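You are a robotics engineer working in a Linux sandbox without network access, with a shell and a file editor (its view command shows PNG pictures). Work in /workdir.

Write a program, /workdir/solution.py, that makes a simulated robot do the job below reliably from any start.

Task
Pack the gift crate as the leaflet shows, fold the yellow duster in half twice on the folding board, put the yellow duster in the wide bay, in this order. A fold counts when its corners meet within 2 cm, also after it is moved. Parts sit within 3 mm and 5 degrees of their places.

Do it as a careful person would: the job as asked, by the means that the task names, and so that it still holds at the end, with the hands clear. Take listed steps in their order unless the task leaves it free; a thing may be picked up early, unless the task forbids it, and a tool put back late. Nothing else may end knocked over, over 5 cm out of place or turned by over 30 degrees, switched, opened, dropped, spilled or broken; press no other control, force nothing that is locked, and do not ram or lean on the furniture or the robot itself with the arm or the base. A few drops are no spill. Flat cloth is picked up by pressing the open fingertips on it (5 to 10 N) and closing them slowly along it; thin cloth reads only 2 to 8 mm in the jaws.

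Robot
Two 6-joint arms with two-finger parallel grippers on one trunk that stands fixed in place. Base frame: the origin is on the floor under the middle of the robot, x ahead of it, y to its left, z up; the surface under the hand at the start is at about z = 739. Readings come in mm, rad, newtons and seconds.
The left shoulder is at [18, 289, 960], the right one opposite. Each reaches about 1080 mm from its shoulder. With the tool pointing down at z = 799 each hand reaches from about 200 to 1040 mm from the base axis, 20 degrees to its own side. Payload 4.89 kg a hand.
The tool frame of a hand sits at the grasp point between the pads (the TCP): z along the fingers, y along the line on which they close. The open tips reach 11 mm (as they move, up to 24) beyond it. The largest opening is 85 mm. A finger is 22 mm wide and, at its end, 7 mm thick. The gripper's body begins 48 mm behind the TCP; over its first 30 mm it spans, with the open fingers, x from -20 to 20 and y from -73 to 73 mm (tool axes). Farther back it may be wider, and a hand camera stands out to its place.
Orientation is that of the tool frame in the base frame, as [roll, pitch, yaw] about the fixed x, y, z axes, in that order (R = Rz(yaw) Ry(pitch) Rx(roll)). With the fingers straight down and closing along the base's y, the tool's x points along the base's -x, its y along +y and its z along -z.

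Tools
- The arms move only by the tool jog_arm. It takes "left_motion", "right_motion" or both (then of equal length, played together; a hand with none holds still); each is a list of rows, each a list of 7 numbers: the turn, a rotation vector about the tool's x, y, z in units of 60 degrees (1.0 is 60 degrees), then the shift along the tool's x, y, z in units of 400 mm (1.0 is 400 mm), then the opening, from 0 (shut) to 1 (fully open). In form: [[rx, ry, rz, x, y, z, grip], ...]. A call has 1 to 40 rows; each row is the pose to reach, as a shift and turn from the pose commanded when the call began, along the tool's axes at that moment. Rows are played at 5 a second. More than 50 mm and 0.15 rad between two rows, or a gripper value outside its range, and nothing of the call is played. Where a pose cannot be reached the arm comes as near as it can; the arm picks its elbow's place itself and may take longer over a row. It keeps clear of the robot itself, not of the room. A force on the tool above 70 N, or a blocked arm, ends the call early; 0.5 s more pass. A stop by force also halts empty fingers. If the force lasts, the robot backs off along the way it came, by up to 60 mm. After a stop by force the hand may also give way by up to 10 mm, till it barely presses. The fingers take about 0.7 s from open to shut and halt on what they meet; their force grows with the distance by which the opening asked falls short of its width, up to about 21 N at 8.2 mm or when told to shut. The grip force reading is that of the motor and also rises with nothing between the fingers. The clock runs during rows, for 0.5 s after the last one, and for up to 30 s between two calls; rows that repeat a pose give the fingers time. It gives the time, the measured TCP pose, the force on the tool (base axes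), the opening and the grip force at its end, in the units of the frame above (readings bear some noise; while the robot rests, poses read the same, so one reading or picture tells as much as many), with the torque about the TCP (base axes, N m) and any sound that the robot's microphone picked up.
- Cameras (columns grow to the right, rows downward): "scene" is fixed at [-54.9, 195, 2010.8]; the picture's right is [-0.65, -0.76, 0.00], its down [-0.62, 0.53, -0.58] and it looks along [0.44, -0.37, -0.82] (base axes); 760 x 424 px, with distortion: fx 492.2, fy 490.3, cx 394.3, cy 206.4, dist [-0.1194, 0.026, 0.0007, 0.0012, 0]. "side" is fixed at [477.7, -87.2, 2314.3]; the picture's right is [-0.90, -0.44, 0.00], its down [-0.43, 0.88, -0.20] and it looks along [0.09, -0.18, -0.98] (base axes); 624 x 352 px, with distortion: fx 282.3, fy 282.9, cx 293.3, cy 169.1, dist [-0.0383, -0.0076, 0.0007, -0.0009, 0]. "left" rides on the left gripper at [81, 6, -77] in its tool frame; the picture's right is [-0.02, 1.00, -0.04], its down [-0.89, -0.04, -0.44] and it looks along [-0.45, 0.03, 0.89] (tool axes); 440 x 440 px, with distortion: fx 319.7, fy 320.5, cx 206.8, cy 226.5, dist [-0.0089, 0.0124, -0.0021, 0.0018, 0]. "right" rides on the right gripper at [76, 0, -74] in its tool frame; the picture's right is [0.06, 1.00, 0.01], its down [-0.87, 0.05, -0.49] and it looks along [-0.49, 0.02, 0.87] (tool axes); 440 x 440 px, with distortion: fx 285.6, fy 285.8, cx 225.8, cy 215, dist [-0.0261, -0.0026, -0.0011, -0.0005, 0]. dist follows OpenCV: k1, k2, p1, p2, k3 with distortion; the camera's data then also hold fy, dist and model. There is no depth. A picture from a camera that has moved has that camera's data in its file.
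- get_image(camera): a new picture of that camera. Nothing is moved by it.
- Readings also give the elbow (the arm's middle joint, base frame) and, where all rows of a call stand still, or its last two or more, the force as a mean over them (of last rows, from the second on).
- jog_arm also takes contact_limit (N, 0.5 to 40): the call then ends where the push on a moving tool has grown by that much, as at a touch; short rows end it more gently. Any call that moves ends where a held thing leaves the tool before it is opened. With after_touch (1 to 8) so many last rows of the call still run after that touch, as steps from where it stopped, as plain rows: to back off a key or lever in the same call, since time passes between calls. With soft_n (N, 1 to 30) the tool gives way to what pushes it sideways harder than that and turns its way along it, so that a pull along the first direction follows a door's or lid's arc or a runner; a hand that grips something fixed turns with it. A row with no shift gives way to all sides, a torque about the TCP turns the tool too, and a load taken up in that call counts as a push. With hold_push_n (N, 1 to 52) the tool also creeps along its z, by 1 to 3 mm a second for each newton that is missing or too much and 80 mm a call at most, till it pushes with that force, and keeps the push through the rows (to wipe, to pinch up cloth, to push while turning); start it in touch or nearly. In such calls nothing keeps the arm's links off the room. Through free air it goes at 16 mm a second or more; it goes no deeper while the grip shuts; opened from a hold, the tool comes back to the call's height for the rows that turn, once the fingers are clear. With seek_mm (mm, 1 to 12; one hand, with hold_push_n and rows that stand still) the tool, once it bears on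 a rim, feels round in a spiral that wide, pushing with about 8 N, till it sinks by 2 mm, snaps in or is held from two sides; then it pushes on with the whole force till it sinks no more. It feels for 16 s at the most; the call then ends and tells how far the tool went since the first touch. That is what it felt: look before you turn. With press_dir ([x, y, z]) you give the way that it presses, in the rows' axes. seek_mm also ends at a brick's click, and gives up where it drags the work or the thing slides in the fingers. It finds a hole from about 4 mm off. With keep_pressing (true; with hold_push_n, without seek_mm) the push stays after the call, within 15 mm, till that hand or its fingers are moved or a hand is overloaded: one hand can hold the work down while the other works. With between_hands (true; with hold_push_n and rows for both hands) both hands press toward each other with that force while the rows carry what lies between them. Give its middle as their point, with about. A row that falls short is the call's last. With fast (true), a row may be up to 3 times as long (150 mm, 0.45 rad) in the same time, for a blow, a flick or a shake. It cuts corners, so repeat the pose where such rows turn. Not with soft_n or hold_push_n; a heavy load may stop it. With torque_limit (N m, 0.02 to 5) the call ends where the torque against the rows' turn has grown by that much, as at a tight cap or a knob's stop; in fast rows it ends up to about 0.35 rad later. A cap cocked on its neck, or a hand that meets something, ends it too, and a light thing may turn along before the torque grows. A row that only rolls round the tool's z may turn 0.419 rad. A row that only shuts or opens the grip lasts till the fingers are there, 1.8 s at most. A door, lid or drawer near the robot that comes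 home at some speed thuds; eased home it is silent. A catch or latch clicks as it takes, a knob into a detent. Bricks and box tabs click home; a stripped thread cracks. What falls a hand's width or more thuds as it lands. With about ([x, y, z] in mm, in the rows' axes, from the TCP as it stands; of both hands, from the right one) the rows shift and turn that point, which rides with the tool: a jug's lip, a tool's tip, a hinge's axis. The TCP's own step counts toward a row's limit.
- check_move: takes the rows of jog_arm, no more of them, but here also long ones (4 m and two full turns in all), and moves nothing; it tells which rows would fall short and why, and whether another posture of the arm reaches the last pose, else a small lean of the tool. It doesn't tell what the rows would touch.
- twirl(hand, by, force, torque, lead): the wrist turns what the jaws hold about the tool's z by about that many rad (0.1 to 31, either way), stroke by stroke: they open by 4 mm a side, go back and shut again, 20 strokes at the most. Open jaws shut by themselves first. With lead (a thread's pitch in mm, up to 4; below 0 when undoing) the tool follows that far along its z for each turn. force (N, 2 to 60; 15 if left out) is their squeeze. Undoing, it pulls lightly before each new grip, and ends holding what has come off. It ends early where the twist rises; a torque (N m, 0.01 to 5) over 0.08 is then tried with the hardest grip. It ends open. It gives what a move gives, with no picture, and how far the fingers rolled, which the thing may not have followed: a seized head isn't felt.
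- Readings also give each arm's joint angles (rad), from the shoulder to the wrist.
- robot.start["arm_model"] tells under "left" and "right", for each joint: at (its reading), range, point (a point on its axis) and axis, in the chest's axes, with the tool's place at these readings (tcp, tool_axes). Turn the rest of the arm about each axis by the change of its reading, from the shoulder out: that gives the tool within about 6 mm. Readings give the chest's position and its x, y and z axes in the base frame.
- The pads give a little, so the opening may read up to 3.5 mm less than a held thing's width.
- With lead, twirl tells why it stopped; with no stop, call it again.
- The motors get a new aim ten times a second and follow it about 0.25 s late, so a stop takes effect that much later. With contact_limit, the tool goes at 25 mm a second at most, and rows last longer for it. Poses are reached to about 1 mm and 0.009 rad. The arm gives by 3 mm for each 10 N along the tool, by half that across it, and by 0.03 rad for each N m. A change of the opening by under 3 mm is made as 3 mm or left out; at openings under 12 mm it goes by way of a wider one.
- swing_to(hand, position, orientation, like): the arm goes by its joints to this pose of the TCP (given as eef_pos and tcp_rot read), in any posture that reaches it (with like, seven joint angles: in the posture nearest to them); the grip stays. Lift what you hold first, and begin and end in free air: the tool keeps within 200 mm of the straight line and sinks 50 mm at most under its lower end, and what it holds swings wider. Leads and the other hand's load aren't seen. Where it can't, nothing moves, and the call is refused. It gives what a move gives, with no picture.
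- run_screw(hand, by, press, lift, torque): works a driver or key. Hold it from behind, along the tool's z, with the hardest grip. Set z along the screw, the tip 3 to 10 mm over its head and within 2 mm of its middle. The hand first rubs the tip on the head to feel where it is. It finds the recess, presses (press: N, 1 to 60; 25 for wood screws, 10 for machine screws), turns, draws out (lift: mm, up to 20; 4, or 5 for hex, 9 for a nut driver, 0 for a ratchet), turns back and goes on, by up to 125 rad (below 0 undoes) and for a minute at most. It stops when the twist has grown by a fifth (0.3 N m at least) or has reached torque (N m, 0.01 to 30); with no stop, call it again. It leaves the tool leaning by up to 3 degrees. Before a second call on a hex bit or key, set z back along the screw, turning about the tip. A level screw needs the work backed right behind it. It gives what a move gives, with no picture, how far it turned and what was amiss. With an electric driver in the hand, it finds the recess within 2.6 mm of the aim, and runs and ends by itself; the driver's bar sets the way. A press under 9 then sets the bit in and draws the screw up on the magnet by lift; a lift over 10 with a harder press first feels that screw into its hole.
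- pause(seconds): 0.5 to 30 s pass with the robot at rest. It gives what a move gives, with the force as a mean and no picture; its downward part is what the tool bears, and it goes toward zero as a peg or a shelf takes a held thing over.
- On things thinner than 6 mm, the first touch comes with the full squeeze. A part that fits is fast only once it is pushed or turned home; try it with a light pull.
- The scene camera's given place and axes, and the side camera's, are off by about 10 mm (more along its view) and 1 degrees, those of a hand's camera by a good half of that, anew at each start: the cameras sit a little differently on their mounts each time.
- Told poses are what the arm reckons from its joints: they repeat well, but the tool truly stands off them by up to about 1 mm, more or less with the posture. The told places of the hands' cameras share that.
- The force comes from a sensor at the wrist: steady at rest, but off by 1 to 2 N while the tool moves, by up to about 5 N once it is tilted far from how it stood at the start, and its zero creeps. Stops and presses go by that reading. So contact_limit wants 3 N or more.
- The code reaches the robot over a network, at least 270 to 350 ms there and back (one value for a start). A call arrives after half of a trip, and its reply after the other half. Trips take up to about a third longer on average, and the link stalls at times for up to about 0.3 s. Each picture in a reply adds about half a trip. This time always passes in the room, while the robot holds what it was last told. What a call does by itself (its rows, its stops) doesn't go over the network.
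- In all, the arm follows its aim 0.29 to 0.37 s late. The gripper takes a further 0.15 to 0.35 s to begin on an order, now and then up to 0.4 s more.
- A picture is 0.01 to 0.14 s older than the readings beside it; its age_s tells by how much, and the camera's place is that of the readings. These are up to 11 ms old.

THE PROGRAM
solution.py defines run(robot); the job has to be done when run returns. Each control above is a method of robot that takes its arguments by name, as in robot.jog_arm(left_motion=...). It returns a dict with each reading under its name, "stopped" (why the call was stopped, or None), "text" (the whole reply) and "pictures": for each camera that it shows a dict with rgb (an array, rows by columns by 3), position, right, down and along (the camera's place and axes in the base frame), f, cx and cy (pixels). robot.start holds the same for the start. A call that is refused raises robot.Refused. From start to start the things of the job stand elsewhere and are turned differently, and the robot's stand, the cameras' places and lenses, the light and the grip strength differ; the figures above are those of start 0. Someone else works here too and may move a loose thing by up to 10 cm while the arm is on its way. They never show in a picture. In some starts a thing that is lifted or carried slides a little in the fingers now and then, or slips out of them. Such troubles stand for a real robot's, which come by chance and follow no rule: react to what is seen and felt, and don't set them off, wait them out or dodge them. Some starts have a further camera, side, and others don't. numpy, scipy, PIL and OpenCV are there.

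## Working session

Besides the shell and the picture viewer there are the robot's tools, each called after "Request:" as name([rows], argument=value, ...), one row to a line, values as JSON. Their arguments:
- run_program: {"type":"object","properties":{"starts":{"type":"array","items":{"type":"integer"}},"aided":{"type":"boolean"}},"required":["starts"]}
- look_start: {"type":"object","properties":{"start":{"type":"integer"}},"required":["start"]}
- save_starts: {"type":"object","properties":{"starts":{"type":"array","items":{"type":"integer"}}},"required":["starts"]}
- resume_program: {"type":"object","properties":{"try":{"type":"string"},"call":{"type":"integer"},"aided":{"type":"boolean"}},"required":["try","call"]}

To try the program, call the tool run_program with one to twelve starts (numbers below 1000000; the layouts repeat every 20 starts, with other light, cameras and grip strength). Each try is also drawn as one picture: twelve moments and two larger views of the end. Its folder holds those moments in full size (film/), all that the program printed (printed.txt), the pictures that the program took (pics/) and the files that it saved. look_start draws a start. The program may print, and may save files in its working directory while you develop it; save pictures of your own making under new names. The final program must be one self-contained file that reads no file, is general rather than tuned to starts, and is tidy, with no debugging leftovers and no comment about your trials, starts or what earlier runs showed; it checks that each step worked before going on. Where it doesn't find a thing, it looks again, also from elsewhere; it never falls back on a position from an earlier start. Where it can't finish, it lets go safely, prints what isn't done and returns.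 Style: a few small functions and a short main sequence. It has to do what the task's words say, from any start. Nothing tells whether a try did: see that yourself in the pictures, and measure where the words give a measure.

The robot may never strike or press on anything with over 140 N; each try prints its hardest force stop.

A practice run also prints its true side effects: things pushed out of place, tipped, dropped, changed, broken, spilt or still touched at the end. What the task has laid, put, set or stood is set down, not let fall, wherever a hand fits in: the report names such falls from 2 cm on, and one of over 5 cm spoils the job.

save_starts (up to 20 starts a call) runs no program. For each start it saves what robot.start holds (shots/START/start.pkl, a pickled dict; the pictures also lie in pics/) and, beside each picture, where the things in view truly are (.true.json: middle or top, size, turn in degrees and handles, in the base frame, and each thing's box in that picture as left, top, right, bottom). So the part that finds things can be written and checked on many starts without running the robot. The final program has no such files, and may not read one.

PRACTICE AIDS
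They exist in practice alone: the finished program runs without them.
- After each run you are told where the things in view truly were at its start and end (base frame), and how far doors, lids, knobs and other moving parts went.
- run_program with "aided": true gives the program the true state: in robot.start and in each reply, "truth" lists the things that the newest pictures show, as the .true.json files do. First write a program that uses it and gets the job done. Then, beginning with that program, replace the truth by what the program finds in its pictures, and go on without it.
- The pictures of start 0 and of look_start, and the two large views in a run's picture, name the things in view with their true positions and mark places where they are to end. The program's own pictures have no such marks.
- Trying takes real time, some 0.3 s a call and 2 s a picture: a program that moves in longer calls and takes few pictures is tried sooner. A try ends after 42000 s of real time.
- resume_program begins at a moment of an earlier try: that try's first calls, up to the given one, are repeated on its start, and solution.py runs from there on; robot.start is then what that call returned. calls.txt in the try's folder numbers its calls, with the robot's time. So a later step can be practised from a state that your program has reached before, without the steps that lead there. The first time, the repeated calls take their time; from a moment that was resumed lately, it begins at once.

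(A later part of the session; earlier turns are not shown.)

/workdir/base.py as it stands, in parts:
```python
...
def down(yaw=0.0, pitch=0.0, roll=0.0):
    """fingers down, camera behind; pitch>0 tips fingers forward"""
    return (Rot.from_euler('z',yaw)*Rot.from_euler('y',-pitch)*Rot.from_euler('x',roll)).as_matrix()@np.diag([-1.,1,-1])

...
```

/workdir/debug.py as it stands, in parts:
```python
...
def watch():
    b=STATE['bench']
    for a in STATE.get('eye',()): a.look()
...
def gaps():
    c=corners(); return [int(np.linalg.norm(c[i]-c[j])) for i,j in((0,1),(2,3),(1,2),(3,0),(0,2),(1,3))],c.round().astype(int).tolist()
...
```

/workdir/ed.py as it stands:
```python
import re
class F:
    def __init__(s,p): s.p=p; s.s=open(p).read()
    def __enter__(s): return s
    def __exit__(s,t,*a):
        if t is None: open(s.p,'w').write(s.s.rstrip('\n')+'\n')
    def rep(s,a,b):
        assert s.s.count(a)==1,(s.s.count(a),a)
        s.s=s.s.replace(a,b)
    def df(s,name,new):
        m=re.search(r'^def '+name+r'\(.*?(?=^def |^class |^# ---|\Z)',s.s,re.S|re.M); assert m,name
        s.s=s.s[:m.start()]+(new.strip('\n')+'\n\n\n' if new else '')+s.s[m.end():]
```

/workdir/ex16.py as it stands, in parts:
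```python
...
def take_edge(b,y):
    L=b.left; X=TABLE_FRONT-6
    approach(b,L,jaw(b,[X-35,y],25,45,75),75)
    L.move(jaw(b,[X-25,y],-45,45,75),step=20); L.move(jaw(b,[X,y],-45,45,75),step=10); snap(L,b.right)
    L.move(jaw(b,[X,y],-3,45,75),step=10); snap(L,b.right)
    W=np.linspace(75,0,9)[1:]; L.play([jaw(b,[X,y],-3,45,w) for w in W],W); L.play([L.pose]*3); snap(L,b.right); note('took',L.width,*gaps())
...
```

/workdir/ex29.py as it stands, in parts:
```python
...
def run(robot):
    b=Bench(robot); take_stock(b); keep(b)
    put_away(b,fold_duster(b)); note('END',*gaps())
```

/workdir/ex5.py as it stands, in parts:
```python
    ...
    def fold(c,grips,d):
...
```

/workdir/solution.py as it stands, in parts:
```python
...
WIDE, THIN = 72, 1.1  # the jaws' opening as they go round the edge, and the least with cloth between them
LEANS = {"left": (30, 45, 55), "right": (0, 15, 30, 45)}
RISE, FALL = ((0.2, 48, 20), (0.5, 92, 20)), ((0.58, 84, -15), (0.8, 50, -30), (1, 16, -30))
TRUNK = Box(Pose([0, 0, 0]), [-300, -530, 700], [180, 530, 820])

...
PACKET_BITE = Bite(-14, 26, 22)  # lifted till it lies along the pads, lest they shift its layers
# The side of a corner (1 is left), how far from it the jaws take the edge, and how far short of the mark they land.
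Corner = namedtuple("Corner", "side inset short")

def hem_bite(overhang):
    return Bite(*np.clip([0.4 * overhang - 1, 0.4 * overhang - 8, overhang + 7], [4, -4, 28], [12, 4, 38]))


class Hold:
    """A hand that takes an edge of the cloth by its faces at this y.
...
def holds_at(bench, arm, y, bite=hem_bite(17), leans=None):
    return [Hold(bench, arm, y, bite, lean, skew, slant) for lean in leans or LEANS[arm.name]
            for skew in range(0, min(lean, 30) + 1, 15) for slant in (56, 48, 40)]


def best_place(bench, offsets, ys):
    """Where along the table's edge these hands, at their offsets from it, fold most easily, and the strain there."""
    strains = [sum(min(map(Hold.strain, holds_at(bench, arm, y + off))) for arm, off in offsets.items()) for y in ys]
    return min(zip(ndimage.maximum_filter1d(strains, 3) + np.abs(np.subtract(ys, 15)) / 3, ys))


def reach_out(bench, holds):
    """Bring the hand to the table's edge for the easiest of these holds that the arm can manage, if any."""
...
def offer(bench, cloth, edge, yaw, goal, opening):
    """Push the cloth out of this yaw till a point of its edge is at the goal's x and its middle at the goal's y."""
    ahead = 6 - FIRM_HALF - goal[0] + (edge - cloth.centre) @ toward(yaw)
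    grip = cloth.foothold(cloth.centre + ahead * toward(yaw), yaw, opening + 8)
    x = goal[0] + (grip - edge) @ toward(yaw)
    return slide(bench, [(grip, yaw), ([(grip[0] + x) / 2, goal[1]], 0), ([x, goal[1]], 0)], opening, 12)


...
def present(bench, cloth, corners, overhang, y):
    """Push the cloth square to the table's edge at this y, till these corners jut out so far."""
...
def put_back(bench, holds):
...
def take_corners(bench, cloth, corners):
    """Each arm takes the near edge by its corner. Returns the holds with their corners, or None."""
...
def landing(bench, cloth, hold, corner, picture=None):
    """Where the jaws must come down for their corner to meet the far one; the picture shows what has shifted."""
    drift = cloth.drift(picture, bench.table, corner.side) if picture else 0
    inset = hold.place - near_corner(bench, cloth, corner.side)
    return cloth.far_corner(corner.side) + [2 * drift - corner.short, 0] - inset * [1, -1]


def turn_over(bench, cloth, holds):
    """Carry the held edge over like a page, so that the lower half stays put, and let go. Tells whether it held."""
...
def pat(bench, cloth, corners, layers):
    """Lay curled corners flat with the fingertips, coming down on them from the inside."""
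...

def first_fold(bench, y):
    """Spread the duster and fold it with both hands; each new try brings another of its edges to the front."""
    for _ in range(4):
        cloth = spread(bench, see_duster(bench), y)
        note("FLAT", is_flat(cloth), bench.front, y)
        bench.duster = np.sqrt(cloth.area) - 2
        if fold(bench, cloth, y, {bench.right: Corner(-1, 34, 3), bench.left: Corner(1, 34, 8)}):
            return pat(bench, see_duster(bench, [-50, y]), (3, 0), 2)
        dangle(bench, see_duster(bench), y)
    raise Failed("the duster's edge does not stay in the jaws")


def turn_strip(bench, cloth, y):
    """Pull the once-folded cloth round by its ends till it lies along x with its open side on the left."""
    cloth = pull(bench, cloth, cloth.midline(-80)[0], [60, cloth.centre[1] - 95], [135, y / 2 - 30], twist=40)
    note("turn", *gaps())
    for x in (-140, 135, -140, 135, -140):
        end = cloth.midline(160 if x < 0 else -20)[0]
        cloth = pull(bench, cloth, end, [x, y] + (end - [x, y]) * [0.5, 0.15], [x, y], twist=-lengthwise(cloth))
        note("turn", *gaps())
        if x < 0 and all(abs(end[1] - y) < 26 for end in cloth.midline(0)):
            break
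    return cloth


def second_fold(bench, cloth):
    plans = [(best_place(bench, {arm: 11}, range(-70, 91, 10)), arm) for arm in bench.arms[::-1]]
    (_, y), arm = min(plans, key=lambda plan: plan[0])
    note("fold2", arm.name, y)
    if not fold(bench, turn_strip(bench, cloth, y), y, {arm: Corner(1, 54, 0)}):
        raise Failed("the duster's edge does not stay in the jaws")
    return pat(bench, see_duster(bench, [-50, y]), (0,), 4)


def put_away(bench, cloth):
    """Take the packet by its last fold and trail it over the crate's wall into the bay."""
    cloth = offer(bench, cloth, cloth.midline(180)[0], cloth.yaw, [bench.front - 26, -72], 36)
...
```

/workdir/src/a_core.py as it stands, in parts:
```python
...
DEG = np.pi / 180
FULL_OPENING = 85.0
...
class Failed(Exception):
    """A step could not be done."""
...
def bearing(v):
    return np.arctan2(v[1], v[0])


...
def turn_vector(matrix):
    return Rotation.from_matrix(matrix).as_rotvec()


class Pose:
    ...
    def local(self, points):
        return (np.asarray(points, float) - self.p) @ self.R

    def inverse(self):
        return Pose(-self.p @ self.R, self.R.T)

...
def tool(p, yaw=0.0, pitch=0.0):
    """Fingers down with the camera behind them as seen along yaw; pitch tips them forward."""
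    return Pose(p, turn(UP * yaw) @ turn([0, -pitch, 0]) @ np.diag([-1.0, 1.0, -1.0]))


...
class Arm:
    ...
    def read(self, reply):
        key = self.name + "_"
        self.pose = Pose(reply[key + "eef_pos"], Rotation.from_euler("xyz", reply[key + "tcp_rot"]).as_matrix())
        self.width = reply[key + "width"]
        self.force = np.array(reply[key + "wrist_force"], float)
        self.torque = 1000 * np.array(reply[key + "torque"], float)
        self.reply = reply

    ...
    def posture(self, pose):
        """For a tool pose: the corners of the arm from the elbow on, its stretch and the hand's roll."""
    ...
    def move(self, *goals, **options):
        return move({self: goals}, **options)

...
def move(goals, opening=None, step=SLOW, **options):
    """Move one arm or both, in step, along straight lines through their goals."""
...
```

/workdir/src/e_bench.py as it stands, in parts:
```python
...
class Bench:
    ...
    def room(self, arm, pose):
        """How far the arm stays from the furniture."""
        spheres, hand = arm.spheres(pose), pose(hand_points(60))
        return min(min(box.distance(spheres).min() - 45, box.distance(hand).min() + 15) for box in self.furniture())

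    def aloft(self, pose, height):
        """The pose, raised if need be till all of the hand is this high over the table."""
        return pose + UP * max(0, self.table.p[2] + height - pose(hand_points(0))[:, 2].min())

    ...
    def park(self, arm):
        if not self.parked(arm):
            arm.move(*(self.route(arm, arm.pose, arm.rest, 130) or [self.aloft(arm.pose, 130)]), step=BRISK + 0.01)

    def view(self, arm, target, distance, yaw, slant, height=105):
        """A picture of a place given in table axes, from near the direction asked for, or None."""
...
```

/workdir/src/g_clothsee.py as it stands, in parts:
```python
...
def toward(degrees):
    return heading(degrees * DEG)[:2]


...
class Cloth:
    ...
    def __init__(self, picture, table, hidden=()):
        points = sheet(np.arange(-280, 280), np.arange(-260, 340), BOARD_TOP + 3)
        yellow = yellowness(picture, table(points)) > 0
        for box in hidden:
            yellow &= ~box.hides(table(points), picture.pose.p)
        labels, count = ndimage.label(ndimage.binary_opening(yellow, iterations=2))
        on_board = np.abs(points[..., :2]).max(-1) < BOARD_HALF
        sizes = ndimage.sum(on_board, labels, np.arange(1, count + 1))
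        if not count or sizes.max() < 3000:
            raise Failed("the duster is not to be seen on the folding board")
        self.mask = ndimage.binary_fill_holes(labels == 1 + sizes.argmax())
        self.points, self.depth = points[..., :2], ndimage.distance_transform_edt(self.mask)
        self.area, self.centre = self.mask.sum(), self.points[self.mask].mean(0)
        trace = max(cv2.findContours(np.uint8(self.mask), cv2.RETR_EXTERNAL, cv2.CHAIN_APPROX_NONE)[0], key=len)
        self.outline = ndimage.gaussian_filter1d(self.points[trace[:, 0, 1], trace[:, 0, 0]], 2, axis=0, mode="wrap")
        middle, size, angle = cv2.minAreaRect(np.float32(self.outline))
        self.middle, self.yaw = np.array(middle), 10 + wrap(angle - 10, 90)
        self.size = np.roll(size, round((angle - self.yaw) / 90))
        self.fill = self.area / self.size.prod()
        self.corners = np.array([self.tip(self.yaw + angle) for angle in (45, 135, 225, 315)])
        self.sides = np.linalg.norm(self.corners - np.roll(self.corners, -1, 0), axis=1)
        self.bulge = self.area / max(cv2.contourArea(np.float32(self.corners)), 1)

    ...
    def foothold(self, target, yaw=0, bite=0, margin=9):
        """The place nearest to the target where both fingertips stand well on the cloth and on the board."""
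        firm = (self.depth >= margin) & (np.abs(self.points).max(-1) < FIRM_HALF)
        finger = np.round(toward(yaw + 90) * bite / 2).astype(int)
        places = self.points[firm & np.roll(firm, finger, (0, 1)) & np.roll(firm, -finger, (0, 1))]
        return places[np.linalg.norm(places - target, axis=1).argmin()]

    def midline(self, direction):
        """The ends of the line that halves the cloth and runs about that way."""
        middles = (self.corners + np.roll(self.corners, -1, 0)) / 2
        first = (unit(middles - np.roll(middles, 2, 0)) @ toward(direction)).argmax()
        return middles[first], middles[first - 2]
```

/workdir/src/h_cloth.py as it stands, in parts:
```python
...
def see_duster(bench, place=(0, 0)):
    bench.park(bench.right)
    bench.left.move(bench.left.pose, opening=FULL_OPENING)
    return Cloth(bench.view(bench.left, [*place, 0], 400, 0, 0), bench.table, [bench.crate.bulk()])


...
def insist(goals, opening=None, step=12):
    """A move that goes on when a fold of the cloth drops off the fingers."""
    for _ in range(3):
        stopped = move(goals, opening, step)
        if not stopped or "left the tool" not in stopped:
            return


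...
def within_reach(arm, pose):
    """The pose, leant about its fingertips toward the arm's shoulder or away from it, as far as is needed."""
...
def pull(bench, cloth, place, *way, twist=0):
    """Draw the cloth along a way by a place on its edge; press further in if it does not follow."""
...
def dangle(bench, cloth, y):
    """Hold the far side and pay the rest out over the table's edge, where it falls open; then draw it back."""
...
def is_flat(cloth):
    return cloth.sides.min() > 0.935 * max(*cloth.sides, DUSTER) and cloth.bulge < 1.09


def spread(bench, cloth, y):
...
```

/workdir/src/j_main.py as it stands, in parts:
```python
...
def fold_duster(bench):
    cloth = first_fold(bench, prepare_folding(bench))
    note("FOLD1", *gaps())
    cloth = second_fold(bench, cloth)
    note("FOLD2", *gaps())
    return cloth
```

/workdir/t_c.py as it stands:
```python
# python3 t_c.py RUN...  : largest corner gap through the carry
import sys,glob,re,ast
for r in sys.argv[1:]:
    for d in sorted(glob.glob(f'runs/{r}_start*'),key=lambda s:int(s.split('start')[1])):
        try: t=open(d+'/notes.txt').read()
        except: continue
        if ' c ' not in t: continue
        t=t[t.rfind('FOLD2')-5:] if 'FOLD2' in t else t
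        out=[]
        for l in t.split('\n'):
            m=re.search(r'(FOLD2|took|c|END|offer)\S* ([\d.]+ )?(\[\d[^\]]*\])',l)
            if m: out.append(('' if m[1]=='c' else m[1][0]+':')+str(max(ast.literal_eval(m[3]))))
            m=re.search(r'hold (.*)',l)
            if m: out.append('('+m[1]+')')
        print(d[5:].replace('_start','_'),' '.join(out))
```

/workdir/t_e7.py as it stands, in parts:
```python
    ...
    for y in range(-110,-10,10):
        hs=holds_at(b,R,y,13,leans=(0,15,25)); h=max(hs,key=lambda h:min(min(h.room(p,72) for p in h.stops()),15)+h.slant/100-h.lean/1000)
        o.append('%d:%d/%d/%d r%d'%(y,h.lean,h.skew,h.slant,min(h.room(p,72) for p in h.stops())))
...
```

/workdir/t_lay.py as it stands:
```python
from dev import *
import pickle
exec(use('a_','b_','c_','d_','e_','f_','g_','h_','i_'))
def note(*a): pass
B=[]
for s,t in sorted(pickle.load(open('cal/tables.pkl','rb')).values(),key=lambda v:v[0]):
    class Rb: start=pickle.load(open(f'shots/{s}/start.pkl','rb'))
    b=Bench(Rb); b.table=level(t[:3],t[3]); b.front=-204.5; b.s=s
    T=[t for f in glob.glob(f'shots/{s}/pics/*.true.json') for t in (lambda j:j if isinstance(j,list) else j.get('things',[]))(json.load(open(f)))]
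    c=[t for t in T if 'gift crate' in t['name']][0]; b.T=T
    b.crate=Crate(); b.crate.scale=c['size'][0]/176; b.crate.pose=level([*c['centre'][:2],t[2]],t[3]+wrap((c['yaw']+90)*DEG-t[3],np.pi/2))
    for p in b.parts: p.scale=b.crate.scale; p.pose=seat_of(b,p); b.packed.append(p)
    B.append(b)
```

```bash
cd /workdir && cat t_g.py | head -30; python3 t_g.py 071; python3 t_g.py 066; python3 - <<'E'
import re
exec(open('t_lay.py').read())
for i,b in (B.items() if isinstance(B,dict) else enumerate(B)):
    bay=b.table.inverse()@b.crate.bay(); print(i,bay.p.round(),round(bay.yaw/DEG),b.table.local(b.right.base).round(),b.table.local(b.left.base).round())
E
```

```text
# python3 t_g.py RUN [starts]: corners relative to the lowest one at each look from FOLD2 on
import json,glob,sys,re,numpy as np
for d in sorted(glob.glob(f'runs/{sys.argv[1]}_*')):
    if sys.argv[2:] and d.split('start')[1] not in sys.argv[2:]: continue
    N=open(d+'/notes.txt').read(); m=re.search(r'^(\d+) FOLD2',N,re.M)
    if not m: continue
    print(d); low=None
    for l in json.load(open(d+'/log.json'))['looks']:
        T=[t for t in l['truth'] or [] if 'duster' in t['name']]
        if l['t']<int(m[1])-1 or not T: continue
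        x,y,z,a=l['table']; R=np.array([[np.cos(a),-np.sin(a),0],[np.sin(a),np.cos(a),0],[0,0,1]])
        c=(np.array(T[0]['own_corners'])-[x,y,z])@R
        if low is None: low=c[:,2].argmin()
        print('  %4d %-12s'%(l['t'],l['by'][min(2,len(l['by'])-1)] if l['by'][0]=='view' else l['by'][0]),c[low].round().astype(int).tolist(),(c-c[low]).round().astype(int).tolist())
runs/071_start10
   576 see_duster   [32, 133, 7] [[1, 2, 4], [-2, 1, 4], [0, 7, 5], [0, 0, 0]]
   596 see_duster   [-106, -15, 7] [[1, 2, 5], [-3, 2, 5], [-1, 8, 6], [0, 0, 0]]
   617 take_edge    [-87, -14, 6] [[1, 1, 5], [-3, 2, 5], [-4, 8, 5], [0, 0, 0]]
   647 run          [-132, -209, 8] [[-1, 1, 8], [-2, -21, 3], [-9, -21, 5], [0, 0, 0]]
runs/071_start18
   788 see_duster   [32, 50, 5] [[5, 4, 1], [14, -7, 3], [10, 6, 3], [0, 0, 0]]
   810 see_duster   [-112, -10, 5] [[5, 4, 1], [12, -8, 3], [9, 4, 3], [0, 0, 0]]
   830 take_edge    [-101, -10, 5] [[6, 4, 1], [13, -8, 3], [11, 4, 3], [0, 0, 0]]
   861 run          [-124, -255, 6] [[-4, 4, 1], [2, 6, 4], [-4, 4, 4], [0, 0, 0]]
runs/071_start2
   505 see_duster   [35, 144, 6] [[0, 0, 0], [-4, -3, 1], [5, -10, 7], [5, -18, 6]]
   526 see_duster   [-108, -3, 6] [[0, 0, 0], [-4, -3, 1], [5, -10, 7], [5, -17, 6]]
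runs/071_start24
   578 see_duster   [39, 72, 5] [[0, 0, 0], [3, -24, 4], [9, -10, 0], [0, -1, 5]]
   598 see_duster   [-108, -9, 5] [[0, 0, 0], [4, -23, 4], [10, -9, 0], [0, -1, 4]]
   618 take_edge    [-101, -10, 5] [[0, 0, 0], [5, -25, 3], [10, -11, 1], [-15, 3, 3]]
   649 run          [-120, -213, 6] [[0, 0, 0], [44, -4, 13], [28, 7, 3], [7, -10, 4]]
runs/071_start25
   517 see_duster   [41, 145, 6] [[0, 0, 0], [-3, 6, 0], [3, 11, 2], [-1, 1, 3]]
   539 see_duster   [-105, -15, 6] [[0, 0, 0], [-3, 6, 0], [3, 11, 2], [-2, 1, 3]]
   559 take_edge    [-105, -15, 6] [[0, 0, 0], [-3, 6, 0], [3, 10, 1], [-2, 1, 3]]
   590 run          [-153, -215, 7] [[0, 0, 0], [-3, 2, 1], [-9, 4, 2], [-3, 2, 3]]
runs/071_start29
   510 see_duster   [33, 138, 5] [[0, 0, 0], [-5, 6, 1], [0, 7, 3], [0, -2, 3]]
   532 see_duster   [-97, -13, 5] [[0, 0, 0], [-4, 4, 1], [-2, 5, 2], [-3, -1, 3]]
   555 take_edge    [-96, -14, 5] [[0, 0, 0], [-5, 4, 1], [-1, 4, 2], [0, -1, 3]]
   587 run          [-112, -202, 6] [[0, 0, 0], [-3, -3, 1], [-5, 0, 2], [-3, -4, 3]]
runs/071_start32
   704 see_duster   [40, 129, 5] [[-1, 9, 2], [0, 9, 3], [1, 13, 3], [0, 0, 0]]
   727 see_duster   [-104, -20, 5] [[-1, 8, 2], [0, 8, 3], [-2, 13, 3], [0, 0, 0]]
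   746 take_edge    [-104, -19, 5] [[-2, 9, 2], [-1, 8, 3], [-3, 15, 3], [0, 0, 0]]
   776 run          [-132, -237, 7] [[-4, 3, 1], [-5, 1, 2], [-10, -1, 2], [0, 0, 0]]
runs/071_start33
   848 see_duster   [34, 100, 7] [[3, 3, 5], [-8, 2, 4], [-4, 9, 8], [0, 0, 0]]
   868 see_duster   [-102, -14, 7] [[3, 3, 6], [-9, 2, 5], [-6, 9, 8], [0, 0, 0]]
   888 take_edge    [-99, -13, 6] [[5, 3, 6], [-7, 2, 5], [-3, 9, 8], [0, 0, 0]]
   917 run          [-139, -247, 8] [[-2, 5, 5], [3, 2, 5], [-8, 0, 9], [0, 0, 0]]
runs/071_start63
   528 see_duster   [34, 142, 5] [[0, 0, 0], [-4, 0, 3], [4, -10, 2], [1, -6, 3]]
   549 see_duster   [-99, -8, 5] [[0, 0, 0], [-4, 0, 2], [2, -8, 2], [-1, -4, 2]]
   570 take_edge    [-99, -7, 5] [[0, 0, 0], [-4, 0, 2], [3, -8, 2], [-1, -4, 2]]
   601 run          [-113, -194, 6] [[0, 0, 0], [9, 2, 1], [32, 10, 4], [33, 2, 6]]
runs/071_start8
   813 see_duster   [35, 143, 6] [[8, 14, 9], [0, 0, 0], [11, 6, 0], [10, 14, 3]]
   837 see_duster   [-112, -23, 6] [[7, 14, 9], [0, 0, 0], [10, 5, 0], [10, 14, 3]]
   859 take_edge    [-110, -21, 6] [[6, 14, 11], [0, 0, 0], [13, 5, 0], [10, 13, 4]]
   890 run          [-112, -227, 7] [[-9, 0, 12], [0, 0, 0], [-3, 10, 0], [-5, 9, 4]]
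runs/066_start10
  1226 see_duster   [42, -39, 5] [[-2, -18, 7], [0, 0, 0], [-7, -15, 8], [4, -13, 9]]
  1246 see_duster   [-105, -112, 5] [[-3, -18, 8], [0, 0, 0], [-8, -16, 8], [3, -13, 9]]
  1268 take_edge    [-108, -111, 5] [[-3, -17, 8], [0, 0, 0], [-19, -17, 14], [3, -12, 9]]
  1251 watch        [-35, -244, 6] [[16, 1, 7], [0, 0, 0], [13, -14, 14], [8, 6, 8]]
  1289 watch        [-35, -244, 6] [[16, 1, 7], [0, 0, 0], [13, -14, 14], [8, 6, 8]]
  1300 run          [-35, -244, 6] [[16, 1, 7], [0, 0, 0], [14, -11, 12], [8, 6, 9]]
runs/066_start12
  1012 see_duster   [33, -16, 6] [[7, -1, 5], [8, 13, 3], [-2, 0, 1], [0, 0, 0]]
  1032 see_duster   [-105, -129, 6] [[4, -3, 5], [7, 11, 3], [-3, 0, 1], [0, 0, 0]]
  1053 take_edge    [-104, -122, 6] [[1, -1, 5], [0, 12, 4], [-1, 0, 1], [0, 0, 0]]
  1037 watch        [-14, -253, 7] [[3, -2, 7], [-11, 0, 4], [-1, 0, 1], [0, 0, 0]]
  1074 watch        [-14, -253, 7] [[3, -2, 7], [-11, 0, 4], [-1, 0, 1], [0, 0, 0]]
  1086 run          [-14, -253, 7] [[3, -2, 7], [-11, 0, 4], [-1, 0, 1], [0, 0, 0]]
runs/066_start13
   982 see_duster   [43, -22, 6] [[0, 0, 2], [0, 0, 0], [-8, 3, 0], [-11, 1, 0]]
  1003 see_duster   [-98, -128, 6] [[-1, 0, 2], [0, 0, 0], [-7, 4, 0], [-10, 2, 0]]
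  1023 take_edge    [-111, -127, 7] [[0, 0, 2], [0, 0, 0], [4, 2, -1], [1, 1, -1]]
  1008 watch        [-31, -256, 9] [[-2, 2, 5], [0, 0, 0], [2, 4, -1], [3, 3, -2]]
  1042 watch        [-31, -256, 9] [[-2, 2, 5], [0, 0, 0], [2, 4, -1], [3, 3, -2]]
  1053 run          [-31, -256, 9] [[-1, 3, 4], [0, 0, 0], [2, 4, -1], [3, 3, -2]]
runs/066_start14
  1111 see_duster   [43, 13, 7] [[-8, -11, 3], [0, -4, 1], [0, 0, 0], [2, 5, 0]]
  1134 see_duster   [-97, -116, 7] [[-8, -12, 3], [0, -5, 1], [0, 0, 0], [2, 5, -1]]
  1155 take_edge    [-105, -116, 7] [[-26, -25, -1], [-1, -5, 1], [0, 0, 0], [1, 5, -1]]
  1138 watch        [-12, -250, 9] [[25, -36, -1], [3, -2, 0], [0, 0, 0], [-2, 0, -1]]
  1175 watch        [-12, -250, 9] [[25, -36, -1], [3, -2, 0], [0, 0, 0], [-2, 0, -1]]
  1186 run          [-12, -250, 9] [[25, -35, -1], [3, -2, 0], [0, 0, 0], [-2, 0, -1]]
runs/066_start15
   996 see_duster   [38, -61, 6] [[2, 4, 2], [0, 0, 0], [-6, 14, 0], [-4, 31, 1]]
  1022 see_duster   [-101, -133, 6] [[2, 3, 2], [0, 0, 0], [-6, 14, 0], [-4, 31, 0]]
  1043 take_edge    [-120, -138, 6] [[3, 2, 1], [0, 0, 0], [-2, 13, 0], [2, 30, 0]]
  1027 watch        [-8, -258, 7] [[-3, 4, 4], [0, 0, 0], [-7, -2, 0], [-18, -2, 0]]
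  1064 watch        [-8, -258, 7] [[-3, 4, 4], [0, 0, 0], [-7, -2, 0], [-18, -2, 0]]
  1075 run          [-8, -258, 7] [[-3, 4, 3], [0, 0, 0], [-7, -2, 0], [-18, -2, 0]]
runs/066_start16
  1017 see_duster   [35, -62, 5] [[-3, 21, 11], [2, -6, 3], [0, 0, 0], [1, 38, 0]]
  1037 see_duster   [-108, -133, 5] [[-4, 20, 11], [1, -7, 3], [0, 0, 0], [2, 37, 0]]
  1058 take_edge    [-116, -135, 5] [[-7, 21, 11], [-3, -4, 4], [0, 0, 0], [1, 37, 0]]
  1042 watch        [-20, -266, 6] [[-24, -5, 13], [6, -6, 3], [0, 0, 0], [-32, -1, 0]]
  1078 watch        [-20, -266, 6] [[-24, -5, 13], [6, -6, 3], [0, 0, 0], [-32, -1, 0]]
  1089 run          [-19, -265, 6] [[-26, -5, 13], [5, -6, 3], [0, 0, 0], [-33, -1, 0]]
runs/066_start17
   987 see_duster   [41, -49, 6] [[-9, -12, 11], [0, 0, 0], [-9, 1, 0], [-9, 10, 0]]
  1012 see_duster   [-97, -120, 6] [[-9, -13, 10], [0, 0, 0], [-8, 1, 0], [-8, 10, 0]]
  1034 take_edge    [-113, -121, 9] [[-10, -14, 10], [0, 0, 0], [0, -1, -3], [1, 8, -3]]
  1017 watch        [-31, -274, 9] [[11, -5, 10], [0, 0, 0], [1, 3, -3], [-7, 3, -3]]
  1055 watch        [-31, -274, 9] [[11, -5, 10], [0, 0, 0], [1, 3, -3], [-7, 3, -3]]
  1065 run          [-32, -275, 9] [[11, -3, 10], [0, 0, 0], [1, 2, -3], [-7, 2, -3]]
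runs/066_start18
  1041 see_duster   [37, -109, 5] [[-3, -4, 8], [0, 0, 0], [-7, 12, 1], [-7, 22, 0]]
  1061 see_duster   [-96, -127, 5] [[-4, -5, 7], [0, 0, 0], [-7, 11, 1], [-10, 21, 0]]
  1083 take_edge    [-117, -135, 5] [[-1, -5, 8], [0, 0, 0], [2, 12, 1], [0, 23, 0]]
  1066 watch        [3, -257, 6] [[5, 2, 9], [0, 0, 0], [-8, 0, 1], [-16, -5, 0]]
  1103 watch        [3, -257, 6] [[5, 2, 9], [0, 0, 0], [-8, 0, 1], [-16, -5, 0]]
  1114 run          [3, -257, 6] [[3, 1, 9], [0, 0, 0], [-8, 0, 1], [-16, -5, 0]]
runs/066_start19
   962 see_duster   [43, -62, 6] [[7, 14, 4], [0, 0, 0], [4, 17, 0], [-10, 15, 0]]
   980 see_duster   [-102, -132, 6] [[7, 14, 4], [0, 0, 0], [4, 17, 0], [-10, 15, 0]]
  1001 take_edge    [-114, -130, 6] [[3, 7, 4], [0, 0, 0], [8, 14, 0], [-6, 13, 0]]
   985 watch        [-26, -247, 8] [[-4, 2, 4], [0, 0, 0], [-3, 6, 0], [-3, -10, -1]]
  1021 watch        [-26, -247, 8] [[-4, 2, 4], [0, 0, 0], [-3, 6, 0], [-3, -10, -1]]
  1032 run          [-26, -247, 8] [[-5, 2, 4], [0, 0, 0], [-3, 6, 0], [-3, -10, -1]]
runs/066_start9
  1077 see_duster   [53, -97, 5] [[-4, -3, 4], [0, 0, 0], [-12, 4, 1], [-13, 10, 0]]
  1097 see_duster   [-96, -125, 5] [[-4, -3, 4], [0, 0, 0], [-12, 4, 1], [-12, 10, 0]]
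  1120 take_edge    [-103, -125, 6] [[-6, -5, 3], [0, 0, 0], [-8, 3, 0], [-8, 9, -1]]
  1102 watch        [1, -221, 8] [[6, -2, 5], [0, 0, 0], [-2, -5, -1], [-6, -6, -2]]
  1140 watch        [1, -221, 8] [[5, -3, 5], [0, 0, 0], [-2, -6, -1], [-6, -6, -2]]
  1151 run          [1, -221, 8] [[6, -2, 5], [0, 0, 0], [-2, -5, -1], [-6, -6, -2]]
0 [ -72. -278.    6.] -11 [-549. -728.  221.] [-637.  107.  221.]
1 [ -64. -273.    6.] 0 [-556. -657.  228.] [-643.  179.  228.]
2 [ -53. -269.    5.] -6 [-602. -822.  220.] [-413.   -3.  220.]
3 [ -63. -261.    5.] -10 [-517. -776.  216.] [-429.   59.  216.]
4 [ -70. -279.    6.] -13 [-483. -714.  226.] [-556.  123.  226.]
5 [ -78. -271.    6.] 0 [-646. -785.  226.] [-500.   43.  226.]
6 [ -69. -306.    6.] -1 [-492. -677.  214.] [-609.  155.  214.]
7 [ -71. -267.    6.] -1 [-510. -688.  219.] [-685.  134.  219.]
8 [ -59. -273.    6.] -6 [-663. -757.  218.] [-460.   58.  218.]
9 [ -56. -263.    6.] 3 [-701. -744.  225.] [-498.   71.  225.]
10 [ -78. -286.    6.] 2 [-404. -785.  223.] [-536.   45.  223.]
11 [ -58. -266.    6.] -3 [-400. -662.  228.] [-589.  157.  228.]
12 [ -79. -284.    6.] -8 [-634. -795.  223.] [-517.   36.  223.]
13 [ -86. -292.    6.] -2 [-723. -809.  213.] [-534.    9.  213.]
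14 [ -69. -290.    6.] -6 [-621. -786.  210.] [-533.   50.  210.]
15 [ -76. -290.    6.] 3 [-519. -685.  215.] [-593.  152.  215.]
16 [ -85. -295.    6.] -4 [-448. -638.  229.] [-550.  196.  229.]
17 [ -78. -296.    5.] -9 [-568. -633.  215.] [-612.  206.  215.]
18 [ -54. -296.    6.] 10 [-652. -712.  215.] [-478.  110.  215.]
19 [ -82. -274.    6.] -8 [-608. -671.  229.] [-622.  169.  229.]
```

```bash
cd /workdir && cat t_bias.py; python3 t_bias.py 071; grep -E "over|took|hold|^[0-9]+ p " runs/071_start2/notes.txt | cut -c1-200 | head -24
```

```text
# signed fold errors: python3 t_bias.py RUN...
import glob,re,sys,numpy as np
C=lambda l:np.array(eval(l[l.index('[['):]))
for r in sys.argv[1:]:
  for d in sorted(glob.glob(f'runs/{r}_*'),key=lambda d:int(re.search(r'start(\d+)',d)[1])):
    N=open(d+'/notes.txt').read().split('\n'); o='%s %3s'%(r,d.split('start')[1]); T=[];H=[]
    for l in N:
        w=l.split()
        if len(w)<2: continue
        if w[1]=='over': ov=re.findall(r'-?\d+',re.search(r'\[([^\]]*)\]',l)[1])
        if w[1]=='took': T.append((w[2],C(l)))
        if w[1]=='hold': H.append(w[2][0]+'/'.join(w[4:7]))
        if w[1]=='p' and w[2]=='1': P=C(l)
        if w[1]=='FOLD1':
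            c,t=C(l),T[-1][1]; near=sorted(np.argsort(t[:,0])[:2],key=lambda i:t[i,1]); far=sorted(np.argsort(t[:,0])[2:],key=lambda i:t[i,1])
            for k in (0,1): e=c[near[k]]-c[far[k]]; o+=' | %-10s o%2s %3d %3d z%2d (%3d)'%(H[k-2],ov[k],*e,c[far[k],0]-t[far[k],0])
        if w[1]=='FOLD2':
            c,t=C(l),T[-1][1]; i=np.argsort(t[:,0]); e=c[i[:2]].mean(0)-c[i[2:]].mean(0); o+=' || %-10s o%2s %3d %3d (%3d)'%(H[-1],ov[0],*e[:2],(c-t)[i[2:],0].mean())
    print(o)
071   2 | r45/30/40  o18  -2   3 z 4 ( 11) | l55/15/56  o11   8  -4 z 0 (  1) || l45/0/56   o20   6 -12 (  0)
071   8 | r30/30/40  o12  10  -8 z 0 (  0) | l45/0/56   o18   7  -5 z 4 (  2) || l55/15/56  o12   3  11 (  2)
071  10 | r0/0/48    o24   3   3 z 9 (  3) | l45/0/56   o15  -3  -7 z 5 ( 10) || l45/0/56   o20  -1   3 ( -2)
071  18 | r45/15/48  o23   2  -6 z 4 (  1) | l55/15/56  o18  -2  -8 z 3 ( 13) || r45/15/40  o23   9  -2 (  1)
071  24 | r15/15/40  o30 -13  14 z 6 ( 12) | l45/0/56   o18 -16   2 z21 ( -2) || r30/15/40  o22   3   6 ( 11)
071  25 | r30/15/40  o26  11   4 z 2 (  3) | l45/0/56   o15  12   1 z 0 (  1) || l45/0/56   o20   3   3 (  4)
071  29 | r45/30/56  o21  10   3 z 2 (  3) | l45/0/56   o14  18  -3 z-1 ( -2) || l55/15/56  o21   2  -1 ( -2)
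071  32 | r30/30/40  o24   6  -4 z 8 ( -1) | l45/0/56   o20   4  -6 z-2 ( 17) || l45/0/56   o18   1   6 (  0)
071  33 | r30/0/48   o26   4   1 z 6 ( 16) | l45/0/56   o17  -5  -8 z 2 ( 17) || l45/0/56   o18  -7   3 ( -1)
071  63 | r30/15/40  o14   1   4 z 6 (  7) | l45/0/56   o15   3  -1 z 0 ( -2) || l55/0/56   o16   4  -8 ( -7)
254 over [18. 11.] [247, 256, 252, 253, 363, 349] [[32, -154, 6], [-214, -139, -11], [-215, 113, 1], [41, 100, 6]]
264 hold right -114 45 30 40 48
274 took 1.7 [252, 256, 252, 254, 364, 352] [[33, -154, 6], [-219, -138, 13], [-215, 113, 1], [41, 100, 6]]
284 hold left 81 55 15 56 -1
295 took 1.7 [239, 244, 250, 254, 355, 343] [[32, -154, 6], [-206, -139, 28], [-206, 110, 14], [38, 101, 6]]
300 p 0.2 [1.1, 1.7] [212, 207, 254, 254, 333, 326] [[32, -154, 6], [-173, -143, 60], [-163, 111, 58], [38, 101, 6]]
303 p 0.5 [1.1, 1.7] [165, 161, 253, 255, 304, 299] [[34, -154, 6], [-97, -147, 106], [-91, 107, 102], [38, 101, 6]]
306 p 0.58 [1.1, 1.7] [139, 136, 255, 255, 293, 286] [[35, -155, 6], [-69, -148, 99], [-66, 107, 94], [38, 101, 6]]
308 p 0.8 [1.1, 1.7] [74, 72, 254, 255, 268, 262] [[35, -155, 6], [-13, -150, 62], [-11, 104, 59], [38, 101, 6]]
311 p 1 [1.1, 1.7] [24, 20, 253, 259, 259, 255] [[41, -157, 6], [35, -151, 29], [39, 102, 26], [39, 103, 6]]
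314 p 1.09 [16.5, 15.7] [9, 5, 254, 261, 258, 257] [[41, -157, 6], [41, -153, 14], [43, 102, 6], [38, 105, 6]]
317 p 1.05 [16.5, 15.7] [9, 5, 254, 261, 258, 257] [[41, -157, 6], [41, -153, 14], [43, 102, 6], [38, 105, 6]]
451 over [20.] [6, 6, 256, 260, 259, 256] [[35, 143, 6], [31, 140, 10], [-224, 138, -9], [-224, 132, -10]]
455 hold left 92 45 0 56 -27
466 took 2.0 [6, 8, 256, 260, 260, 256] [[35, 143, 6], [31, 140, 10], [-225, 138, 9], [-225, 129, 11]]
472 p 0.2 [2.0] [6, 7, 207, 212, 212, 207] [[35, 143, 6], [31, 140, 10], [-168, 135, 67], [-168, 128, 67]]
475 p 0.5 [2.0] [6, 8, 164, 171, 169, 165] [[35, 143, 6], [31, 140, 10], [-99, 135, 109], [-99, 127, 111]]
477 p 0.58 [2.0] [6, 9, 133, 144, 139, 138] [[35, 143, 6], [31, 140, 10], [-68, 136, 99], [-70, 127, 103]]
480 p 0.8 [2.0] [6, 9, 68, 80, 74, 74] [[35, 143, 6], [31, 140, 10], [-13, 135, 62], [-15, 127, 66]]
482 p 1 [2.0] [5, 6, 23, 31, 27, 27] [[35, 143, 6], [31, 140, 9], [31, 132, 31], [33, 126, 32]]
485 p 1.09 [16.0] [4, 7, 13, 19, 13, 18] [[35, 143, 6], [32, 141, 7], [41, 133, 13], [40, 126, 12]]
488 p 1.05 [16.0] [4, 7, 13, 19, 13, 18] [[35, 143, 6], [32, 141, 7], [41, 133, 13], [40, 126, 12]]
```

```bash
cd /workdir
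python3 - <<'E'
from ed import F
with F('src/i_fold.py') as f:
    f.rep('''# The side of a corner (1 is left), how far from it the jaws take the edge, and how far short of the mark they land.
Corner = namedtuple("Corner", "side inset short")''','''# The side of a corner (1 is left), how far from it the jaws take the edge, and how far off the mark they aim.
Corner = namedtuple("Corner", "side inset aim")''')
    f.df('holds_at','''def holds_at(bench, arm, y, bite=hem_bite(17), leans=None, slants=(56, 48, 40)):
    return [Hold(bench, arm, y, bite, lean, skew, slant) for lean in leans or LEANS[arm.name]
            for skew in range(0, min(lean, 30) + 1, 15) for slant in slants]
''')
    f.rep("+ [2 * drift - corner.short, 0] - inset * [1, -1]","+ [2 * drift, 0] + corner.aim - inset * [1, -1]")
    f.df('fold','''def fold(bench, cloth, y, corners, overhang=17):
    """Lay the near edge on the far one, each arm by its corner. Tells whether that worked; if not, it is laid back."""
    cloth = present(bench, cloth, corners.values(), overhang, y)
    holds = take_corners(bench, cloth, corners)
    if holds and not turn_over(bench, cloth, holds):
        insist({hold.arm: [hold.pose(hold.place + [x, 0], x, 20) for x in (100, 50)] for hold in holds})
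        put_back(bench, holds)
        return False
    return bool(holds)
''')
    f.df('first_fold','''def first_fold(bench, y):
    """Spread the duster and fold it with both hands; each new try brings another of its edges to the front."""
    corners = {bench.right: Corner(-1, 34, (-7, 0)), bench.left: Corner(1, 34, (-12, 4))}
    for shift in (0, 0, 18, -18, 9):
        cloth = spread(bench, see_duster(bench), y + shift)
        note("FLAT", is_flat(cloth), bench.front, y)
        bench.duster = np.sqrt(cloth.area) - 2
        if fold(bench, cloth, y + shift, corners):
            return pat(bench, see_duster(bench, [-50, y]), (3, 0), 2)
        dangle(bench, see_duster(bench), y)
    raise Failed("the duster's edge does not stay in the jaws")
''')
    f.df('second_fold','''def second_fold(bench, cloth):
    plans = [(best_place(bench, {arm: 11}, range(-70, 91, 10)), arm) for arm in bench.arms[::-1]]
    plans.sort(key=lambda plan: plan[0])
    for ((_, y), arm), overhang in zip([plans[0], plans[0], plans[1], plans[0]], (17, 13, 17, 21)):
        note("fold2", arm.name, y)
        if fold(bench, turn_strip(bench, cloth, y), y, {arm: Corner(1, 54, (-1, 0))}, overhang):
            return pat(bench, see_duster(bench, [-50, y]), (0,), 4)
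        cloth = see_duster(bench, [-50, y])
        cloth = pull(bench, cloth, cloth.midline(0)[0], [135, y])
    raise Failed("the duster's edge does not stay in the jaws")
''')
    f.rep('''    cloth = pull(bench, cloth, cloth.midline(-80)[0], [60, cloth.centre[1] - 95], [135, y / 2 - 30], twist=40)
''','''    if cloth.size[1] > cloth.size[0]:
        cloth = pull(bench, cloth, cloth.midline(-80)[0], [60, cloth.centre[1] - 95], [135, y / 2 - 30], twist=40)
''')
    f.df('put_away','''def take_packet(bench, cloth, y):
    """The right hand takes the folded duster by its last fold, at this y. Returns the hold, or None."""
    cloth = offer(bench, cloth, cloth.midline(180)[0], cloth.yaw, [bench.front - 26, y], 36)
    bench.park(bench.left)
    hold = reach_out(bench, holds_at(bench, bench.right, cloth.middle[1] + 2, PACKET_BITE, (0, 15, 25), (56, 48, 40, 32)))
    if hold and not take_edge(hold):
        put_back(bench, [hold])
        return None
    return hold


def trail(hold, bay):
    """A way for the hand round the packet's far end and over the crate's wall, on which the packet is only pulled."""
    tail = hold.place + [TRAILING, 0]
    stops = [(bay([0, y, 0])[:2], height, slant) for y, height, slant in OVER_WALL]
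    yaws = np.linspace(0, bearing(tail - stops[0][0]) / DEG, 7)
    way = [hold.pose(tail - TRAILING * toward(yaw), 64, 32, 0, yaw) for yaw in yaws]
    for place, height, slant in stops:
        yaw = bearing(tail - place) / DEG
        way.append(hold.pose(place, height, slant, 0, yaw))
        tail = place + TRAILING * toward(yaw)
    return way


def put_away(bench, cloth):
    """Trail the packet into the wide bay; on its way out the hand wipes the held edge down."""
    hold = take_packet(bench, cloth, -72) or take_packet(bench, see_duster(bench, [-80, -40]), -84)
    if not hold:
        raise Failed("the folded duster does not stay in the jaws")
    arm, bay = hold.arm, bench.table.inverse() @ bench.crate.bay()
    for pose in trail(hold, bay):
        insist({arm: [within_reach(arm, pose)]}, step=10)
        note("c", hold.arm.width, *gaps())
    watch()
    insist({arm: [arm.pose]}, 18)
    insist({arm: [arm.pose + bench.crate.bay().R @ [0, -18, 42]]}, step=5)
    arm.move(bench.aloft(arm.pose, 115))
    arm.move(arm.pose, opening=FULL_OPENING)
    return bench.view(arm, bay.p, 300, 60, 0)
''')
    f.rep('TRUNK = Box','''TRAILING = 62  # how far the carried packet's far end lies behind the jaws
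OVER_WALL = ((110, 64, 35), (82, 63, 35), (55, 62, 35), (8, 46, 35), (-22, 29, 25), (-38, 17, 5))  # y, height, slant
TRUNK = Box''')
with F('src/g_clothsee.py') as f:
    f.rep("sizes.max() < 3000","sizes.max() < 1000")
    f.rep('''        return places[np.linalg.norm(places - target''','''        if not len(places):
            raise Failed("the duster offers the fingertips no place on the board")
        return places[np.linalg.norm(places - target''')
E
cat > t_tr.py <<'E'
exec(open('t_lay.py').read())
for i,b in (B.items() if isinstance(B,dict) else enumerate(B)):
    bay=b.table.inverse()@b.crate.bay()
    H=sorted(holds_at(b,b.right,-70,PACKET_BITE,(0,15,25),(56,48,40,32)),key=Hold.strain); h=H[0]
    W=trail(h,bay)
    print(i,(h.lean,h.skew,h.slant,round(min(h.room(p,WIDE) for p in h.stops()))),[round(h.room(p,0)) for p in W],[round(b.right.posture(p)[2],1) for p in W][5:9])
E
python3 t_tr.py
```

```text
0 (25, 0, 56, 33) [98, 74, 45, 28, 28, 32, 41, 14, 7, 21, 17, 8, 5] [np.float64(-0.0), np.float64(0.3), np.float64(0.4), np.float64(0.3)]
1 (25, 0, 56, 29) [91, 67, 38, 26, 26, 28, 38, 11, 6, 21, 14, 7, 5] [np.float64(0.0), np.float64(0.4), np.float64(0.5), np.float64(0.4)]
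2 (0, 0, 56, -111) [-108, -63, -4, 7, 31, 34, 40, 13, 9, 19, 31, 9, 6] [np.float64(-0.3), np.float64(0.2), np.float64(0.3), np.float64(0.0)]
3 (0, 0, 56, -98) [-76, -23, -7, 24, 23, 27, 39, 15, 10, 18, 31, 9, 6] [np.float64(-0.3), np.float64(0.2), np.float64(0.3), np.float64(-0.0)]
4 (15, 0, 40, 25) [79, 75, 50, 29, 26, 27, 38, 11, 6, 21, 26, 12, 5] [np.float64(-0.2), np.float64(0.2), np.float64(0.4), np.float64(0.2)]
5 (25, 0, 32, 16) [30, 51, 32, 25, 25, 26, -99, -99, 6, 22, 13, 7, 5] [np.float64(-0.2), np.float64(0.2), np.float64(0.3), np.float64(0.2)]
6 (25, 15, 48, 20) [96, 66, 53, 36, 34, 38, 47, 6, 6, 23, 12, 8, 5] [np.float64(-0.2), np.float64(0.2), np.float64(0.3), np.float64(0.2)]
7 (25, 0, 56, 31) [89, 65, 35, 26, 26, 27, 33, 12, 6, 21, 15, 7, 5] [np.float64(-0.0), np.float64(0.3), np.float64(0.4), np.float64(0.3)]
8 (25, 0, 32, 4) [14, 19, 36, 23, 22, 23, -99, -99, -99, 23, 13, 6, 4] [np.float64(0.1), np.float64(0.4), np.float64(0.5), np.float64(0.3)]
9 (25, 0, 40, 20) [50, 59, 42, 28, 28, 30, -99, -99, -99, -99, 16, 8, 5] [np.float64(0.1), np.float64(0.4), np.float64(0.5), np.float64(0.4)]
10 (25, 0, 32, 29) [44, 51, 42, 29, 26, 28, 37, 8, 6, 22, 13, 8, 5] [np.float64(-0.5), np.float64(-0.1), np.float64(0.0), np.float64(-0.0)]
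11 (0, 0, 48, 34) [76, 60, 36, 23, 22, 23, 31, 5, 4, 21, 27, 10, 5] [np.float64(-0.3), np.float64(0.1), np.float64(0.3), np.float64(0.1)]
12 (25, 0, 32, 23) [37, 63, 40, 27, 27, 33, -99, -99, 6, 21, 15, 7, 5] [np.float64(-0.1), np.float64(0.2), np.float64(0.3), np.float64(0.2)]
13 (25, 0, 32, 30) [30, 63, 47, 34, 31, 35, -99, -99, -99, 21, 15, 8, 5] [np.float64(-0.2), np.float64(0.1), np.float64(0.2), np.float64(0.1)]
14 (25, 0, 40, 20) [59, 69, 43, 26, 27, 34, -99, -99, 6, 22, 13, 6, 5] [np.float64(-0.1), np.float64(0.2), np.float64(0.4), np.float64(0.2)]
15 (25, 15, 48, 22) [93, 64, 50, 35, 31, 33, 42, 11, 6, 21, 14, 8, 5] [np.float64(-0.2), np.float64(0.1), np.float64(0.3), np.float64(0.2)]
16 (0, 0, 48, 24) [75, 87, 57, 39, 36, 36, 39, 9, 6, 21, 29, 10, 6] [np.float64(-0.5), np.float64(-0.1), np.float64(0.1), np.float64(-0.1)]
17 (25, 0, 56, 16) [100, 74, 51, 32, 33, 42, 52, 15, 7, 20, 17, 9, 5] [np.float64(0.0), np.float64(0.3), np.float64(0.5), np.float64(0.3)]
18 (25, 0, 32, 43) [39, 45, 54, 38, 34, 35, 41, 6, 7, 23, 14, 9, 4] [np.float64(-0.1), np.float64(0.2), np.float64(0.3), np.float64(0.3)]
19 (25, 0, 56, 42) [89, 64, 35, 27, 27, 30, 36, 12, 6, 21, 15, 7, 5] [np.float64(0.0), np.float64(0.4), np.float64(0.5), np.float64(0.3)]
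```

```bash
cd /workdir && python3 - <<'E'
from ed import F
with F('src/i_fold.py') as f:
    f.rep('''    hold = reach_out(bench, holds_at(bench, bench.right, cloth.middle[1] + 2, PACKET_BITE, (0, 15, 25), (56, 48, 40, 32)))
''','''    good, steep = (holds_at(bench, bench.right, cloth.middle[1] + 2, PACKET_BITE, (0, 15, 25), slants)
                   for slants in ((56, 48, 40), (35, 30)))
    hold = reach_out(bench, good) or reach_out(bench, steep)
''')
E
cat t_lay.py; cat > t_tr.py <<'E'
exec(open('t_lay.py').read())
for i,b in (B.items() if isinstance(B,dict) else enumerate(B)):
    b.left.rest = tool(b.table([-790, b.table.local(b.left.base)[1] + 400, 300]), 120 * DEG)
    bay=b.table.inverse()@b.crate.bay()
    H=sorted(holds_at(b,b.right,-70,PACKET_BITE,(0,15,25),(56,48,40)),key=Hold.strain); h=H[0]
    W=trail(h,bay); V=[within_reach(b.right,p) for p in W]
    print(i,(h.lean,h.skew,h.slant,round(min(h.room(p,WIDE) for p in h.stops()))),[round(h.room(p,0)) for p in V],[round(np.linalg.norm(turn_vector(p.R.T@q.R))/DEG) for p,q in zip(W,V)][5:11])
E
python3 t_tr.py
```

```text
from dev import *
import pickle
exec(use('a_','b_','c_','d_','e_','f_','g_','h_','i_'))
def note(*a): pass
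B=[]
for s,t in sorted(pickle.load(open('cal/tables.pkl','rb')).values(),key=lambda v:v[0]):
    class Rb: start=pickle.load(open(f'shots/{s}/start.pkl','rb'))
    b=Bench(Rb); b.table=level(t[:3],t[3]); b.front=-204.5; b.s=s
    T=[t for f in glob.glob(f'shots/{s}/pics/*.true.json') for t in (lambda j:j if isinstance(j,list) else j.get('things',[]))(json.load(open(f)))]
    c=[t for t in T if 'gift crate' in t['name']][0]; b.T=T
    b.crate=Crate(); b.crate.scale=c['size'][0]/176; b.crate.pose=level([*c['centre'][:2],t[2]],t[3]+wrap((c['yaw']+90)*DEG-t[3],np.pi/2))
    for p in b.parts: p.scale=b.crate.scale; p.pose=seat_of(b,p); b.packed.append(p)
    B.append(b)
0 (25, 0, 56, 33) [98, 74, 45, 28, 28, 32, 41, 14, 7, 21, 17, 8, 5] [0, 0, 0, 0, 0, 0]
1 (25, 0, 56, 29) [91, 67, 38, 26, 26, 28, 38, 11, 6, 21, 14, 7, 5] [0, 0, 0, 0, 0, 0]
2 (15, 0, 40, 10) [18, 34, 58, 34, 32, 32, 42, 13, 8, 20, 28, 11, 5] [0, 7, 8, 0, 0, 0]
3 (25, 15, 40, 28) [69, 76, 50, 28, 24, 26, 37, 18, 9, 20, 16, 10, 5] [0, 0, 0, 0, 0, 0]
4 (15, 0, 40, 25) [95, 75, 50, 29, 26, 27, 38, 11, 6, 21, 26, 12, 5] [0, 0, 0, 0, 0, 0]
5 (25, 15, 40, 25) [84, 60, 32, 25, 25, 26, 32, 10, 6, 22, 13, 7, 5] [0, 7, 6, 0, 0, 0]
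6 (25, 15, 48, 20) [96, 66, 53, 36, 34, 38, 47, 6, 6, 23, 12, 8, 5] [0, 0, 0, 0, 0, 0]
7 (25, 0, 56, 31) [89, 65, 35, 26, 26, 27, 33, 12, 6, 21, 15, 7, 5] [0, 0, 0, 0, 0, 0]
8 (25, 15, 40, 25) [88, 64, 36, 23, 22, 23, 30, 7, 6, 23, 13, 6, 4] [0, 17, 18, 5, 0, 0]
9 (25, 0, 40, 20) [96, 73, 42, 28, 28, 30, 36, 12, 9, 21, 16, 8, 5] [0, 20, 21, 11, 3, 0]
10 (15, 15, 48, 17) [103, 75, 47, 33, 29, 30, 37, 7, 6, 22, 28, 13, 5] [0, 0, 0, 0, 0, 0]
11 (0, 0, 48, 34) [83, 60, 36, 23, 22, 23, 31, 5, 4, 21, 27, 10, 5] [0, 0, 0, 0, 0, 0]
12 (25, 15, 40, 32) [93, 69, 40, 27, 27, 33, 41, 12, 6, 21, 15, 7, 5] [0, 9, 8, 0, 0, 0]
13 (25, 0, 48, 35) [91, 63, 47, 34, 31, 35, 35, 11, 7, 21, 15, 8, 5] [0, 20, 16, 6, 0, 0]
14 (25, 15, 48, 21) [94, 69, 43, 26, 27, 34, 42, 9, 6, 22, 13, 6, 5] [0, 7, 5, 0, 0, 0]
15 (25, 15, 48, 22) [93, 64, 50, 35, 31, 33, 42, 11, 6, 21, 14, 8, 5] [0, 0, 0, 0, 0, 0]
16 (0, 0, 48, 24) [109, 87, 57, 39, 36, 36, 39, 9, 6, 21, 29, 10, 6] [0, 0, 0, 0, 0, 0]
17 (25, 0, 56, 16) [100, 74, 51, 32, 33, 42, 52, 15, 7, 20, 17, 9, 5] [0, 0, 0, 0, 0, 0]
18 (25, 15, 40, 33) [101, 68, 54, 38, 34, 35, 41, 6, 7, 23, 14, 9, 4] [0, 0, 0, 0, 0, 0]
19 (25, 0, 56, 42) [89, 64, 35, 27, 27, 30, 36, 12, 6, 21, 15, 7, 5] [0, 0, 0, 0, 0, 0]
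```

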